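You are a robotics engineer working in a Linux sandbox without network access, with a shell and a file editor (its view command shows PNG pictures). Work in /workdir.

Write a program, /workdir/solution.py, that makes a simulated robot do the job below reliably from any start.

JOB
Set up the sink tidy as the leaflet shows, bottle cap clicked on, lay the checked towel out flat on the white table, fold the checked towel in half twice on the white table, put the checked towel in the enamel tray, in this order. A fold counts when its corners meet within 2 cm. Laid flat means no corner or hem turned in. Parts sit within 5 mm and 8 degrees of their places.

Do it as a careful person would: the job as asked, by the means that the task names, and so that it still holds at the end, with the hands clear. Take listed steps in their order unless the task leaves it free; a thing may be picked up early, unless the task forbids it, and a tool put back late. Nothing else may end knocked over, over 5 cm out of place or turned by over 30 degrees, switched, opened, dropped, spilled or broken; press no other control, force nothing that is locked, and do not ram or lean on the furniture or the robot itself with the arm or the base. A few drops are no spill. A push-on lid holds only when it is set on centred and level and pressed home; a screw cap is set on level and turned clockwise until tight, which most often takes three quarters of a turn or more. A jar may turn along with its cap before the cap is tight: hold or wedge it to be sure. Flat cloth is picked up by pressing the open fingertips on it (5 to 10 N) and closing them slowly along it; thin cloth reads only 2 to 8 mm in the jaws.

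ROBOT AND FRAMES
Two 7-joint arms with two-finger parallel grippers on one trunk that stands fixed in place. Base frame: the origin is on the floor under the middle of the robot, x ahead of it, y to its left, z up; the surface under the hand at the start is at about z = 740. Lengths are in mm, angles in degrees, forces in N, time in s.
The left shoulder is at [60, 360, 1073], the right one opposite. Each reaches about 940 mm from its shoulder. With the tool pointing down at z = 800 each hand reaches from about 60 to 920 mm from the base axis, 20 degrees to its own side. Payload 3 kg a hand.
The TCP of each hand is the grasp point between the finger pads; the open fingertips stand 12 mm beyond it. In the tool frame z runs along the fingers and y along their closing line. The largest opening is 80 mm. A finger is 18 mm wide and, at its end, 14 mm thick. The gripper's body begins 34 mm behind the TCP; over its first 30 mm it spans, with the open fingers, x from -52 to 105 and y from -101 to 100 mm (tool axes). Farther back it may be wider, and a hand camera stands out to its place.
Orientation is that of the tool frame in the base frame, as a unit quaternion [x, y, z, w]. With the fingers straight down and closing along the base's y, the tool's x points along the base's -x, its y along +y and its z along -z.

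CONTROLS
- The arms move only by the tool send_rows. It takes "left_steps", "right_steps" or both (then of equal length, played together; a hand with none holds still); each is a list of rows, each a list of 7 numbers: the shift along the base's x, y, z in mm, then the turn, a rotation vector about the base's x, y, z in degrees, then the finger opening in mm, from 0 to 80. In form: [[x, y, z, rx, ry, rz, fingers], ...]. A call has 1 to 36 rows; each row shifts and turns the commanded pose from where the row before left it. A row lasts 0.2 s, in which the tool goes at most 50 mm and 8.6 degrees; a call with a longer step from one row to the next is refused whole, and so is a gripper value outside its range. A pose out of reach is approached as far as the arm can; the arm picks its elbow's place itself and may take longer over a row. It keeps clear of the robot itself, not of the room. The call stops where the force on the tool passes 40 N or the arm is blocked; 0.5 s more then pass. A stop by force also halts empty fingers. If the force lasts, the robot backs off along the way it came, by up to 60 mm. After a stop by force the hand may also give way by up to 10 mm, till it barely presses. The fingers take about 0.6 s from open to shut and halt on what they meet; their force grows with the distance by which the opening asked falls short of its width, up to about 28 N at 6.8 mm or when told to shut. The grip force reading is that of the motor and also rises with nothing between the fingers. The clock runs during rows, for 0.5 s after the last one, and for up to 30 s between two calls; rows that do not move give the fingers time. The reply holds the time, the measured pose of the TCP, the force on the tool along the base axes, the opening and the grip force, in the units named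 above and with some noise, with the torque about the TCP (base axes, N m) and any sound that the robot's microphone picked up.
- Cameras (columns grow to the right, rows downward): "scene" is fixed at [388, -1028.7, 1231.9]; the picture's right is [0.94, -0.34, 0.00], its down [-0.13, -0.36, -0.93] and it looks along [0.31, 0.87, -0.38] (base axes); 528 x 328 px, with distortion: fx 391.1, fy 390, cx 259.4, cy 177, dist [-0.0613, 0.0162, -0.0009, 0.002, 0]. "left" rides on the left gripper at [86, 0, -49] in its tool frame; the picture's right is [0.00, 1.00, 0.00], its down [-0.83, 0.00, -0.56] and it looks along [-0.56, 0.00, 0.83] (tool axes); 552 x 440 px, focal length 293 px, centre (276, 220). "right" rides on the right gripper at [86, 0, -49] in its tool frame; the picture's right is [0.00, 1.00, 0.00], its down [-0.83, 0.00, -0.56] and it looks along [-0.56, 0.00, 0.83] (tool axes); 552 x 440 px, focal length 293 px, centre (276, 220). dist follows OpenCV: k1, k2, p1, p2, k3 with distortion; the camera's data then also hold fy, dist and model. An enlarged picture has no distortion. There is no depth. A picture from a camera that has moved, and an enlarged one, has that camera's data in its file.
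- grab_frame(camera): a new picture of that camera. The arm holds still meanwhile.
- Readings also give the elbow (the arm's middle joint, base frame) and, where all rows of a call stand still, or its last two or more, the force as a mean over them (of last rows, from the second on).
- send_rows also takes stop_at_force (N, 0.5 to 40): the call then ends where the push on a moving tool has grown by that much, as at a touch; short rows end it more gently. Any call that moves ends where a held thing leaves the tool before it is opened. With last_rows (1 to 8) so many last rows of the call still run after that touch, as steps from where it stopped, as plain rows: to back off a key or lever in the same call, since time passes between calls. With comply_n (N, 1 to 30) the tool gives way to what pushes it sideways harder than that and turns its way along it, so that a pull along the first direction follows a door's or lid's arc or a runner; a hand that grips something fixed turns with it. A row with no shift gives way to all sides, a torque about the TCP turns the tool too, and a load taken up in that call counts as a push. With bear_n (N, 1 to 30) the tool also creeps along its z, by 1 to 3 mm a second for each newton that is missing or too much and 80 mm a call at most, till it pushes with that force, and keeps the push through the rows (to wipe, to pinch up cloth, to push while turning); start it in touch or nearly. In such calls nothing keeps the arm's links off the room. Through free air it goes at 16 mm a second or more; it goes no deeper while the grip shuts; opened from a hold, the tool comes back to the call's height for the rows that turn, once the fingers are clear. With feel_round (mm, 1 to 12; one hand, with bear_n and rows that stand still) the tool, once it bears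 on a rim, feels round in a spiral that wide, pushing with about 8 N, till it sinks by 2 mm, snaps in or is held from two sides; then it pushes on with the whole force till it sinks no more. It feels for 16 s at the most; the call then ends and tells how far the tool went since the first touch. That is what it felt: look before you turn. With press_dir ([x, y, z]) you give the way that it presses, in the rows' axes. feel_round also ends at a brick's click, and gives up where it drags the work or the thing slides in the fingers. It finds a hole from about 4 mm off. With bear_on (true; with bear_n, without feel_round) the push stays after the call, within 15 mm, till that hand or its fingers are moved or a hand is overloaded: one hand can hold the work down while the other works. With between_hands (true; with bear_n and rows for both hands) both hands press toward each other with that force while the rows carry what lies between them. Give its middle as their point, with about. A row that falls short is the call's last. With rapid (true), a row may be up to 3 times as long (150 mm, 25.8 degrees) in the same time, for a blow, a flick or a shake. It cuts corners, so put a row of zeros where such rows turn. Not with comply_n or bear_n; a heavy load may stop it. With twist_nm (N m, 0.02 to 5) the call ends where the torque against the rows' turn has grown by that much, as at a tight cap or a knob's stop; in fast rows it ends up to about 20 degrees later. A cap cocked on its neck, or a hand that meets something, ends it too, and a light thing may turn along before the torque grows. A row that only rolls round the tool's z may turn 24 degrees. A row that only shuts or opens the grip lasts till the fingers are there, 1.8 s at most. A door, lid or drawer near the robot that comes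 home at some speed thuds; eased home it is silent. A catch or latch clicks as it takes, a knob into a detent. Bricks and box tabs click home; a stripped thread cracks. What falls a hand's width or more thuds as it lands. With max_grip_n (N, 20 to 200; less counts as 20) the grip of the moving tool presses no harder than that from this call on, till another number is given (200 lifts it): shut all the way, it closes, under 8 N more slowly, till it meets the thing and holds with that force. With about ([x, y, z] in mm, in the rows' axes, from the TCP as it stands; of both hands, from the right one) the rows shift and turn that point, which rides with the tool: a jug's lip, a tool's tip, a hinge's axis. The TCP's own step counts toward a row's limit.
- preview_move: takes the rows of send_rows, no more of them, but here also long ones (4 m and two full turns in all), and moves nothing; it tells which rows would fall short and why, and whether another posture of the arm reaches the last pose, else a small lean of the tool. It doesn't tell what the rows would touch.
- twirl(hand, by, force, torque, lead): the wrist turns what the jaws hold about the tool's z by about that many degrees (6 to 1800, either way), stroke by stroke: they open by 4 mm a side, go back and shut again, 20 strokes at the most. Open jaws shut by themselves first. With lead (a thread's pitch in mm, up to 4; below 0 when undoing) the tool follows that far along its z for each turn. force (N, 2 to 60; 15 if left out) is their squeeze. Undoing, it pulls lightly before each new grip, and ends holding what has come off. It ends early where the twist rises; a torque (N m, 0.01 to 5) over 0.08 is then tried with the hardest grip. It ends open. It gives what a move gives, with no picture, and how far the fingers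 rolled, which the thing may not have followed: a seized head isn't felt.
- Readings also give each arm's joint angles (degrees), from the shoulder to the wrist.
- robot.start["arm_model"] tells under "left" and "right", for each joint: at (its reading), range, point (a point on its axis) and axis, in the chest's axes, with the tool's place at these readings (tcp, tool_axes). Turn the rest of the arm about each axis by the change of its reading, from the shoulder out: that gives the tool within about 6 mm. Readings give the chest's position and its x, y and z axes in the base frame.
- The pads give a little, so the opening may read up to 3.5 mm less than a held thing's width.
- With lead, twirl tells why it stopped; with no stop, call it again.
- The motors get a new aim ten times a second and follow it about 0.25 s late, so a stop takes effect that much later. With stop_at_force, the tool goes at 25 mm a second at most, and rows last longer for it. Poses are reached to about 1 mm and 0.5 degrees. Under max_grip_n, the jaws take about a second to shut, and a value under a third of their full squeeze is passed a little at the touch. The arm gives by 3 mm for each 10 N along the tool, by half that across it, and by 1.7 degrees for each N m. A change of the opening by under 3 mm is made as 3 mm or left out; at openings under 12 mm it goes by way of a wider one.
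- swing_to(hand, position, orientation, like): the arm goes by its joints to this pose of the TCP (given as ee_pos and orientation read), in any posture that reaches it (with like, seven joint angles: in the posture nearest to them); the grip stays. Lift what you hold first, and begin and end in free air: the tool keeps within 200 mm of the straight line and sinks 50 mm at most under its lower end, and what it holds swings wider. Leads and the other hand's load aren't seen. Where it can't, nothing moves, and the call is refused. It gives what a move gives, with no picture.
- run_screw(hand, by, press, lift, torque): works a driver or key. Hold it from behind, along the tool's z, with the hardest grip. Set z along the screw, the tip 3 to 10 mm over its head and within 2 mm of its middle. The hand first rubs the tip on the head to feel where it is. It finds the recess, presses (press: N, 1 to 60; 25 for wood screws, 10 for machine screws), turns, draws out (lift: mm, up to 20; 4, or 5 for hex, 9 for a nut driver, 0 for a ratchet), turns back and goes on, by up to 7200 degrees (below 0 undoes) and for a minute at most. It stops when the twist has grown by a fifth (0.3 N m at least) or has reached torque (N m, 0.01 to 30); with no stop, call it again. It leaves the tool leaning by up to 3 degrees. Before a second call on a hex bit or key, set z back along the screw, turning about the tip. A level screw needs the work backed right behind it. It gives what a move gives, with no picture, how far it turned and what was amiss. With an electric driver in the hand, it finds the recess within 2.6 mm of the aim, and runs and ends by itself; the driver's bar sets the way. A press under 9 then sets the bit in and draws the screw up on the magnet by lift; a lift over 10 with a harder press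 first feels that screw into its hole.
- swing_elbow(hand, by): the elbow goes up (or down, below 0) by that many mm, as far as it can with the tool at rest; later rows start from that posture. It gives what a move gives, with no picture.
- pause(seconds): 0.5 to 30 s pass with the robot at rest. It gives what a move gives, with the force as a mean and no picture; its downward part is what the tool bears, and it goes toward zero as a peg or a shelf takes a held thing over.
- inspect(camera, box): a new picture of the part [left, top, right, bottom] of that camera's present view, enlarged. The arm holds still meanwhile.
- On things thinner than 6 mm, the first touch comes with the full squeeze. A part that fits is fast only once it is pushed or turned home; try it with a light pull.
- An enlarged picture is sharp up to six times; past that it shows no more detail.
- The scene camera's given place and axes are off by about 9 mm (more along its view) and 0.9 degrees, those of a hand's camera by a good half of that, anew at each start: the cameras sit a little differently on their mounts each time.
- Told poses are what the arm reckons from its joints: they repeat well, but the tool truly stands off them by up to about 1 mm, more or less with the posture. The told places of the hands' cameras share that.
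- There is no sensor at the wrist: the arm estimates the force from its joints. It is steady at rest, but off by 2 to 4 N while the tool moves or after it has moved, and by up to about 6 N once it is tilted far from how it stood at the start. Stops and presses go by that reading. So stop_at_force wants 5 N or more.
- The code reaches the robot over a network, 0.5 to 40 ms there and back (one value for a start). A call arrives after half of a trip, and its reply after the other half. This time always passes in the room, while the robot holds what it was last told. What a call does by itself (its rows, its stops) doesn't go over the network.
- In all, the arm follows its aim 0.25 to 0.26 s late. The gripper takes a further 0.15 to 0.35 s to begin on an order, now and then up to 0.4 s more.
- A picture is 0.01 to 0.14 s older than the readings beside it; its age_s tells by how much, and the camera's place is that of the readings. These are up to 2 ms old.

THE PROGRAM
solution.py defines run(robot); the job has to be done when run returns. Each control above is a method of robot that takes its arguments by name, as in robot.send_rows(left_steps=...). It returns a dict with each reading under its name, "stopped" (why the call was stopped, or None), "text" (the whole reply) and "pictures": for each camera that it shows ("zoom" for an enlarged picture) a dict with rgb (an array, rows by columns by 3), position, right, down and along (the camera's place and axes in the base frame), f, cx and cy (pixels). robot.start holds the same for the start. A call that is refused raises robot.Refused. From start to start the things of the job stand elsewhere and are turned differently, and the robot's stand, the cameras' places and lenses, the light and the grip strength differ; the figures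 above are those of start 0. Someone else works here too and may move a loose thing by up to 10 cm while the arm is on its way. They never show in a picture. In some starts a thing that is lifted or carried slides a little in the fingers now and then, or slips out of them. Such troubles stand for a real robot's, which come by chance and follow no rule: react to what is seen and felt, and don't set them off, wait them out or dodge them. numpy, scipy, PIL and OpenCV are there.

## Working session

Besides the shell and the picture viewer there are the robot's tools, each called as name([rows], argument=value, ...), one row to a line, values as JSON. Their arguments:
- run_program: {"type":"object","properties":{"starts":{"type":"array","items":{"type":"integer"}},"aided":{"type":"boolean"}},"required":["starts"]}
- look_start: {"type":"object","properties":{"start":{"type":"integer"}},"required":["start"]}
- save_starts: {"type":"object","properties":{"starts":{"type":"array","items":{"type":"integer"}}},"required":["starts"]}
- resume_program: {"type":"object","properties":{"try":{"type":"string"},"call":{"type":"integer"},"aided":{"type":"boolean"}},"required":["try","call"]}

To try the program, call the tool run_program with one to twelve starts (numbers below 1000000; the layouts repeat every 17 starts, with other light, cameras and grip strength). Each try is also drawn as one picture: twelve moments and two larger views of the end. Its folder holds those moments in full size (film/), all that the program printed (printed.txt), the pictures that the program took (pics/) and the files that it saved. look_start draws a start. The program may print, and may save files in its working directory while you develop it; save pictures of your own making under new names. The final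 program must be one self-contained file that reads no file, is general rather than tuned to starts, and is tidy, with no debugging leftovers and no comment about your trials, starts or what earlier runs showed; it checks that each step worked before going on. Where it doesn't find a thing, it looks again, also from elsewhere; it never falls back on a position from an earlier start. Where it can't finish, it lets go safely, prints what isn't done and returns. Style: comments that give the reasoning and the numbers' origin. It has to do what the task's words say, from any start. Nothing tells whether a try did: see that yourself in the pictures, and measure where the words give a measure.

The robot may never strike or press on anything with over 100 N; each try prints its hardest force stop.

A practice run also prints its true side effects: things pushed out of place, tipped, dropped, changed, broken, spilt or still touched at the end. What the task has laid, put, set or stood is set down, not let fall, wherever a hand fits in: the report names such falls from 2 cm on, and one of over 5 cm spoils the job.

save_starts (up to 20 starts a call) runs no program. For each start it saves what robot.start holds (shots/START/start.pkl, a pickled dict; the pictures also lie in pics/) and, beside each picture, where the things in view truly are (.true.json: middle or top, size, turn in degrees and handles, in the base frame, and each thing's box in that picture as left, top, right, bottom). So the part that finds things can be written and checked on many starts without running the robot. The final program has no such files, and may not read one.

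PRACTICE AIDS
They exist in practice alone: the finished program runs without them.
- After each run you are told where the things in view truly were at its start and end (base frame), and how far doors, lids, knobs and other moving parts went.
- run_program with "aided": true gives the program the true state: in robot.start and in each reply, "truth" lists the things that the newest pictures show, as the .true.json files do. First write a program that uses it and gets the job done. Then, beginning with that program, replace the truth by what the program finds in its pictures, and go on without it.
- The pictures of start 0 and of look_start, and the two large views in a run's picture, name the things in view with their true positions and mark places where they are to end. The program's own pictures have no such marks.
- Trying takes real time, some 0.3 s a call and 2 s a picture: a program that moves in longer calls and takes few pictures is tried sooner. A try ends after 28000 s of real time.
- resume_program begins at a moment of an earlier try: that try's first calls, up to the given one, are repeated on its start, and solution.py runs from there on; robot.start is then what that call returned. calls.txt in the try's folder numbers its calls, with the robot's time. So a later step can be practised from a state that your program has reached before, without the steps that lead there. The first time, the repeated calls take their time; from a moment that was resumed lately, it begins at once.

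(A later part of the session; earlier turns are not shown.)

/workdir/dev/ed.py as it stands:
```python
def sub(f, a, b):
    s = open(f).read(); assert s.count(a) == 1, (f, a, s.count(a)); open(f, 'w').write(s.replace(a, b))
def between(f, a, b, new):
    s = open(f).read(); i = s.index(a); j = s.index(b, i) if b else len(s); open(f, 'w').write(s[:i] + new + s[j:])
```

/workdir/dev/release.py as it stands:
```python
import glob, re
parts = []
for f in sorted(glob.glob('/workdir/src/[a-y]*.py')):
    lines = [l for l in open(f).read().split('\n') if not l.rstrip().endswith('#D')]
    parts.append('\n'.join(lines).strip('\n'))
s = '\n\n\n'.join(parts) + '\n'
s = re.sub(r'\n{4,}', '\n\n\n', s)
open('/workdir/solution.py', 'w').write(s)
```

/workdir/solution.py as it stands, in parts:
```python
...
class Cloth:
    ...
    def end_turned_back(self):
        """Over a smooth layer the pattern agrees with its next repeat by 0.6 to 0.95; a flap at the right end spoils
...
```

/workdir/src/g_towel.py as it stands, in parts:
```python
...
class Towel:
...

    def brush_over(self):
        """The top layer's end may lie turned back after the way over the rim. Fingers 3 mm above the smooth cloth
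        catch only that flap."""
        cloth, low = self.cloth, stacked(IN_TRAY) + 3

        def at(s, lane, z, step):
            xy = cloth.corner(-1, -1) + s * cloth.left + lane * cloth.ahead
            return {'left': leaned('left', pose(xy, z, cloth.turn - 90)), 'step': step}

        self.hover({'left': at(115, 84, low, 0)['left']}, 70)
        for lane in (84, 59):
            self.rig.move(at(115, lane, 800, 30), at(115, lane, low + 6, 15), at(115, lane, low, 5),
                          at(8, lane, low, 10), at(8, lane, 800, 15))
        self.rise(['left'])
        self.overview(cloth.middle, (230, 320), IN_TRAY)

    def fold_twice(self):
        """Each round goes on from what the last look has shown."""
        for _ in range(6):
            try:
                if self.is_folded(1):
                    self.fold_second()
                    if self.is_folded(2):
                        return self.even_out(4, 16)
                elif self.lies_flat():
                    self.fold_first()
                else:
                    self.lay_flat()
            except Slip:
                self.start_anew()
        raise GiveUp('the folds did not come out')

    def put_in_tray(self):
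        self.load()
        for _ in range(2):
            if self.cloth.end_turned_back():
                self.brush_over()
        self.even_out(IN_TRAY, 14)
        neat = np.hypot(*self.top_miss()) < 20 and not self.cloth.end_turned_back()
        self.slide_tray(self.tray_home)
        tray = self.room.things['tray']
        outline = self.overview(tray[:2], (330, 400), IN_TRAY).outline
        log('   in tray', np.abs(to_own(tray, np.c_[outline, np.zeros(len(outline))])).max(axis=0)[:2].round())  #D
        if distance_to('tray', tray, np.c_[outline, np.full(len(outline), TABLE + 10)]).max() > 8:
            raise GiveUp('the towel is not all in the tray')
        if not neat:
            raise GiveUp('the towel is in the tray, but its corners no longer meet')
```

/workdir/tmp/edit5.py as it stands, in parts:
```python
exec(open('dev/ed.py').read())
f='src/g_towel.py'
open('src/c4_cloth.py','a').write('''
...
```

View /workdir/tmp/a.png

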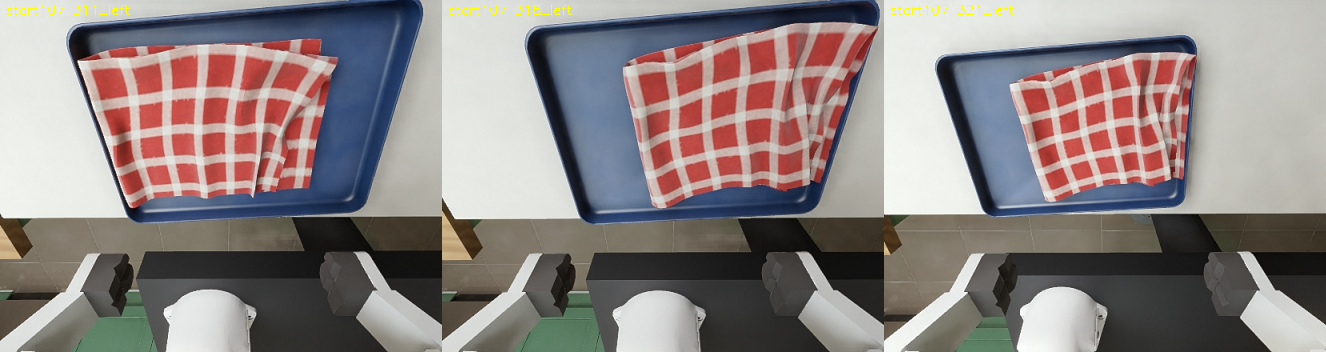

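```bash
cd /workdir && cat > tmp/edit6.py <<'EOF'
exec(open('dev/ed.py').read())
f='src/g_towel.py'
between(f, "    def brush_over(self):", "    def fold_twice(self):", "")
sub(f, """        for _ in range(2):
            if self.cloth.end_turned_back():
                self.brush_over()
""", "")
EOF
python3 tmp/edit6.py && python3 dev/release.py && python3 dev/undef.py && python3 -c "import solution" && diff tmp/release081.py solution.py; grep -nE "#D|open\(|pickle|truth|print\(" solution.py
```

```text
undefined set()
unused ['run', '__init__', '__init__', '__init__', '__init__', '__init__', '__init__'] []
unread attrs set()
self attrs unknown {'REPEAT', 'SHAPE', 'ORIGIN'}
long lines []
829a830,837
>     def end_turned_back(self):
>         """Over a smooth layer the pattern agrees with its next repeat by 0.6 to 0.95; a flap at the right end spoils
>         that."""
>         lanes = self.corner(-1, -1) + np.outer(np.arange(10, 130, 2), self.ahead)
>         steps = 25 + np.arange(2 * self.REPEAT)
>         repeats = np.hsplit(self.redness[self.cells(lanes[:, None] + np.outer(steps, self.left))], 2)
>         return np.corrcoef(repeats[0].ravel(), repeats[1].ravel())[0, 1] < 0.5
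> 
1870a1879
>         neat = np.hypot(*self.top_miss()) < 20 and not self.cloth.end_turned_back()
1875a1885,1886
>         if not neat:
>             raise GiveUp('the towel is in the tray, but its corners no longer meet')
1905:        print(f'Not done: {", ".join(to_do)}; {trouble}.')
```

run_program(starts=[143,144,145,146])

```text
start 143: the program ran to its end; ended at 540 s after 277 calls; force stops 0; side effects: none; picture: runs/084_start143/film.png
truly, at the start (base frame, mm): sink tidy middle [502.0, -379.0, 756.0], turned -31.0 degrees; dish sponge middle [674.0, -426.0, 769.0], turned 11.0 degrees; brush cup middle [532.0, -203.0, 773.0], turned -119.0 degrees; pot brush middle [433.0, -514.0, 790.0], turned 130.0 degrees; soap bottle middle [699.0, -209.0, 797.0], turned -104.0 degrees; bottle cap middle [743.0, -335.0, 753.0], turned -171.0 degrees; checked towel middle [579.0, 33.0, 753.0], its own corners [[400.0, -35.0, 741.0], [715.0, -116.0, 741.0], [758.0, 95.0, 746.0], [443.0, 183.0, 741.0]], 39% lying open; white table top [725.0, 20.0, 740.0], turned 90.0 degrees; towel tray top [568.0, 336.0, 744.0], turned -77.0 degrees; enamel tray middle [568.0, 336.0, 754.0], turned -77.0 degrees
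truly, at the end (base frame, mm): sink tidy middle [502.0, -379.0, 756.0], turned -31.0 degrees; dish sponge middle [521.0, -348.0, 775.0], turned -31.0 degrees; brush cup middle [460.0, -372.0, 779.0], turned -130.0 degrees; pot brush middle [459.0, -373.0, 800.0], turned 149.0 degrees; soap bottle middle [527.0, -413.0, 803.0], turned -33.0 degrees; bottle cap middle [527.0, -413.0, 860.0], turned 174.0 degrees; checked towel middle [562.0, 337.0, 747.0], its own corners [[427.0, 390.0, 746.0], [431.0, 393.0, 745.0], [421.0, 387.0, 753.0], [416.0, 387.0, 753.0]], 27% lying open; white table top [725.0, 20.0, 740.0], turned 90.0 degrees; towel tray top [567.0, 336.0, 744.0], turned -77.0 degrees; enamel tray middle [567.0, 336.0, 754.0], turned -77.0 degrees

start 144: the program ran to its end; ended at 579 s after 281 calls; force stops 0; side effects: none; picture: runs/084_start144/film.png
truly, at the start (base frame, mm): sink tidy middle [617.0, -421.0, 756.0], turned -65.0 degrees; dish sponge middle [449.0, -502.0, 769.0], turned -77.0 degrees; brush cup middle [755.0, -194.0, 773.0], turned 9.0 degrees; pot brush middle [554.0, -262.0, 790.0], turned 135.0 degrees; soap bottle middle [860.0, -477.0, 797.0], turned -78.0 degrees; bottle cap middle [667.0, -173.0, 753.0], turned -171.0 degrees; checked towel middle [640.0, 93.0, 753.0], its own corners [[465.0, 13.0, 741.0], [785.0, -46.0, 741.0], [815.0, 166.0, 743.0], [493.0, 235.0, 741.0]], 39% lying open; white table top [775.0, 20.0, 740.0], turned 90.0 degrees; towel tray top [657.0, 356.0, 744.0], turned -101.0 degrees; enamel tray middle [657.0, 356.0, 754.0], turned -101.0 degrees
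truly, at the end (base frame, mm): sink tidy middle [617.0, -421.0, 756.0], turned -65.0 degrees; dish sponge middle [650.0, -406.0, 775.0], turned -65.0 degrees; brush cup middle [587.0, -392.0, 779.0], turned -6.0 degrees; pot brush middle [585.0, -394.0, 800.0], turned 120.0 degrees; soap bottle middle [619.0, -463.0, 803.0], turned -65.0 degrees; bottle cap middle [619.0, -463.0, 860.0], turned 167.0 degrees; checked towel middle [644.0, 354.0, 748.0], its own corners [[748.0, 246.0, 746.0], [745.0, 244.0, 745.0], [744.0, 244.0, 752.0], [742.0, 243.0, 750.0]], 27% lying open; white table top [775.0, 20.0, 740.0], turned 90.0 degrees; towel tray top [653.0, 356.0, 744.0], turned -101.0 degrees; enamel tray middle [653.0, 356.0, 754.0], turned -101.0 degrees

start 145: the program ran to its end; ended at 582 s after 278 calls; force stops 1, the hardest at 40 N; side effects: none; picture: runs/084_start145/film.png
truly, at the start (base frame, mm): sink tidy middle [607.0, -199.0, 756.0], turned 22.0 degrees; dish sponge middle [711.0, -361.0, 769.0], turned 92.0 degrees; brush cup middle [454.0, -204.0, 773.0], turned 21.0 degrees; pot brush middle [613.0, -357.0, 790.0], turned 174.0 degrees; soap bottle middle [570.0, -459.0, 797.0], turned 115.0 degrees; bottle cap middle [339.0, -458.0, 753.0], turned 97.0 degrees; checked towel middle [565.0, 65.0, 753.0], its own corners [[374.0, 39.0, 741.0], [664.0, -111.0, 741.0], [754.0, 87.0, 743.0], [465.0, 242.0, 741.0]], 39% lying open; white table top [675.0, 20.0, 740.0], turned 90.0 degrees; towel tray top [630.0, 354.0, 744.0], turned -98.0 degrees; enamel tray middle [630.0, 354.0, 754.0], turned -98.0 degrees; sink tidy leaflet middle [891.0, -318.0, 873.0], turned -80.0 degrees
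truly, at the end (base frame, mm): sink tidy middle [607.0, -199.0, 756.0], turned 22.0 degrees; dish sponge middle [592.0, -166.0, 775.0], turned 22.0 degrees; brush cup middle [577.0, -229.0, 779.0], turned 53.0 degrees; pot brush middle [576.0, -228.0, 800.0], turned -174.0 degrees; soap bottle middle [649.0, -199.0, 803.0], turned 24.0 degrees; bottle cap middle [649.0, -199.0, 860.0], turned 129.0 degrees; checked towel middle [643.0, 364.0, 748.0], its own corners [[766.0, 278.0, 746.0], [761.0, 275.0, 745.0], [754.0, 278.0, 758.0], [767.0, 278.0, 748.0]], 26% lying open; white table top [675.0, 20.0, 740.0], turned 90.0 degrees; towel tray top [631.0, 357.0, 744.0], turned -98.0 degrees; enamel tray middle [631.0, 357.0, 754.0], turned -98.0 degrees

start 146: the program ran to its end; ended at 602 s after 287 calls; force stops 0; side effects: none; picture: runs/084_start146/film.png
truly, at the start (base frame, mm): sink tidy middle [581.0, -275.0, 756.0], turned 75.0 degrees; dish sponge middle [733.0, -298.0, 769.0], turned -147.0 degrees; brush cup middle [833.0, -188.0, 773.0], turned 158.0 degrees; pot brush middle [667.0, -513.0, 790.0], turned 166.0 degrees; soap bottle middle [564.0, -446.0, 797.0], turned -83.0 degrees; bottle cap middle [598.0, -522.0, 753.0], turned 57.0 degrees; checked towel middle [678.0, 27.0, 753.0], its own corners [[527.0, -92.0, 741.0], [852.0, -75.0, 741.0], [831.0, 138.0, 742.0], [501.0, 128.0, 741.0]], 40% lying open; white table top [825.0, 20.0, 740.0], turned 90.0 degrees; towel tray top [690.0, 390.0, 744.0], turned -78.0 degrees; enamel tray middle [690.0, 390.0, 754.0], turned -78.0 degrees
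truly, at the end (base frame, mm): sink tidy middle [581.0, -275.0, 756.0], turned 75.0 degrees; dish sponge middle [545.0, -266.0, 775.0], turned 75.0 degrees; brush cup middle [587.0, -318.0, 779.0], turned 113.0 degrees; pot brush middle [586.0, -317.0, 800.0], turned -179.0 degrees; soap bottle middle [606.0, -242.0, 803.0], turned 75.0 degrees; bottle cap middle [606.0, -242.0, 860.0], turned 82.0 degrees; checked towel middle [697.0, 396.0, 748.0], its own corners [[553.0, 443.0, 746.0], [559.0, 447.0, 745.0], [557.0, 455.0, 750.0], [560.0, 450.0, 749.0]], 27% lying open; white table top [825.0, 20.0, 740.0], turned 90.0 degrees; towel tray top [691.0, 391.0, 744.0], turned -78.0 degrees; enamel tray middle [691.0, 391.0, 754.0], turned -78.0 degrees
```

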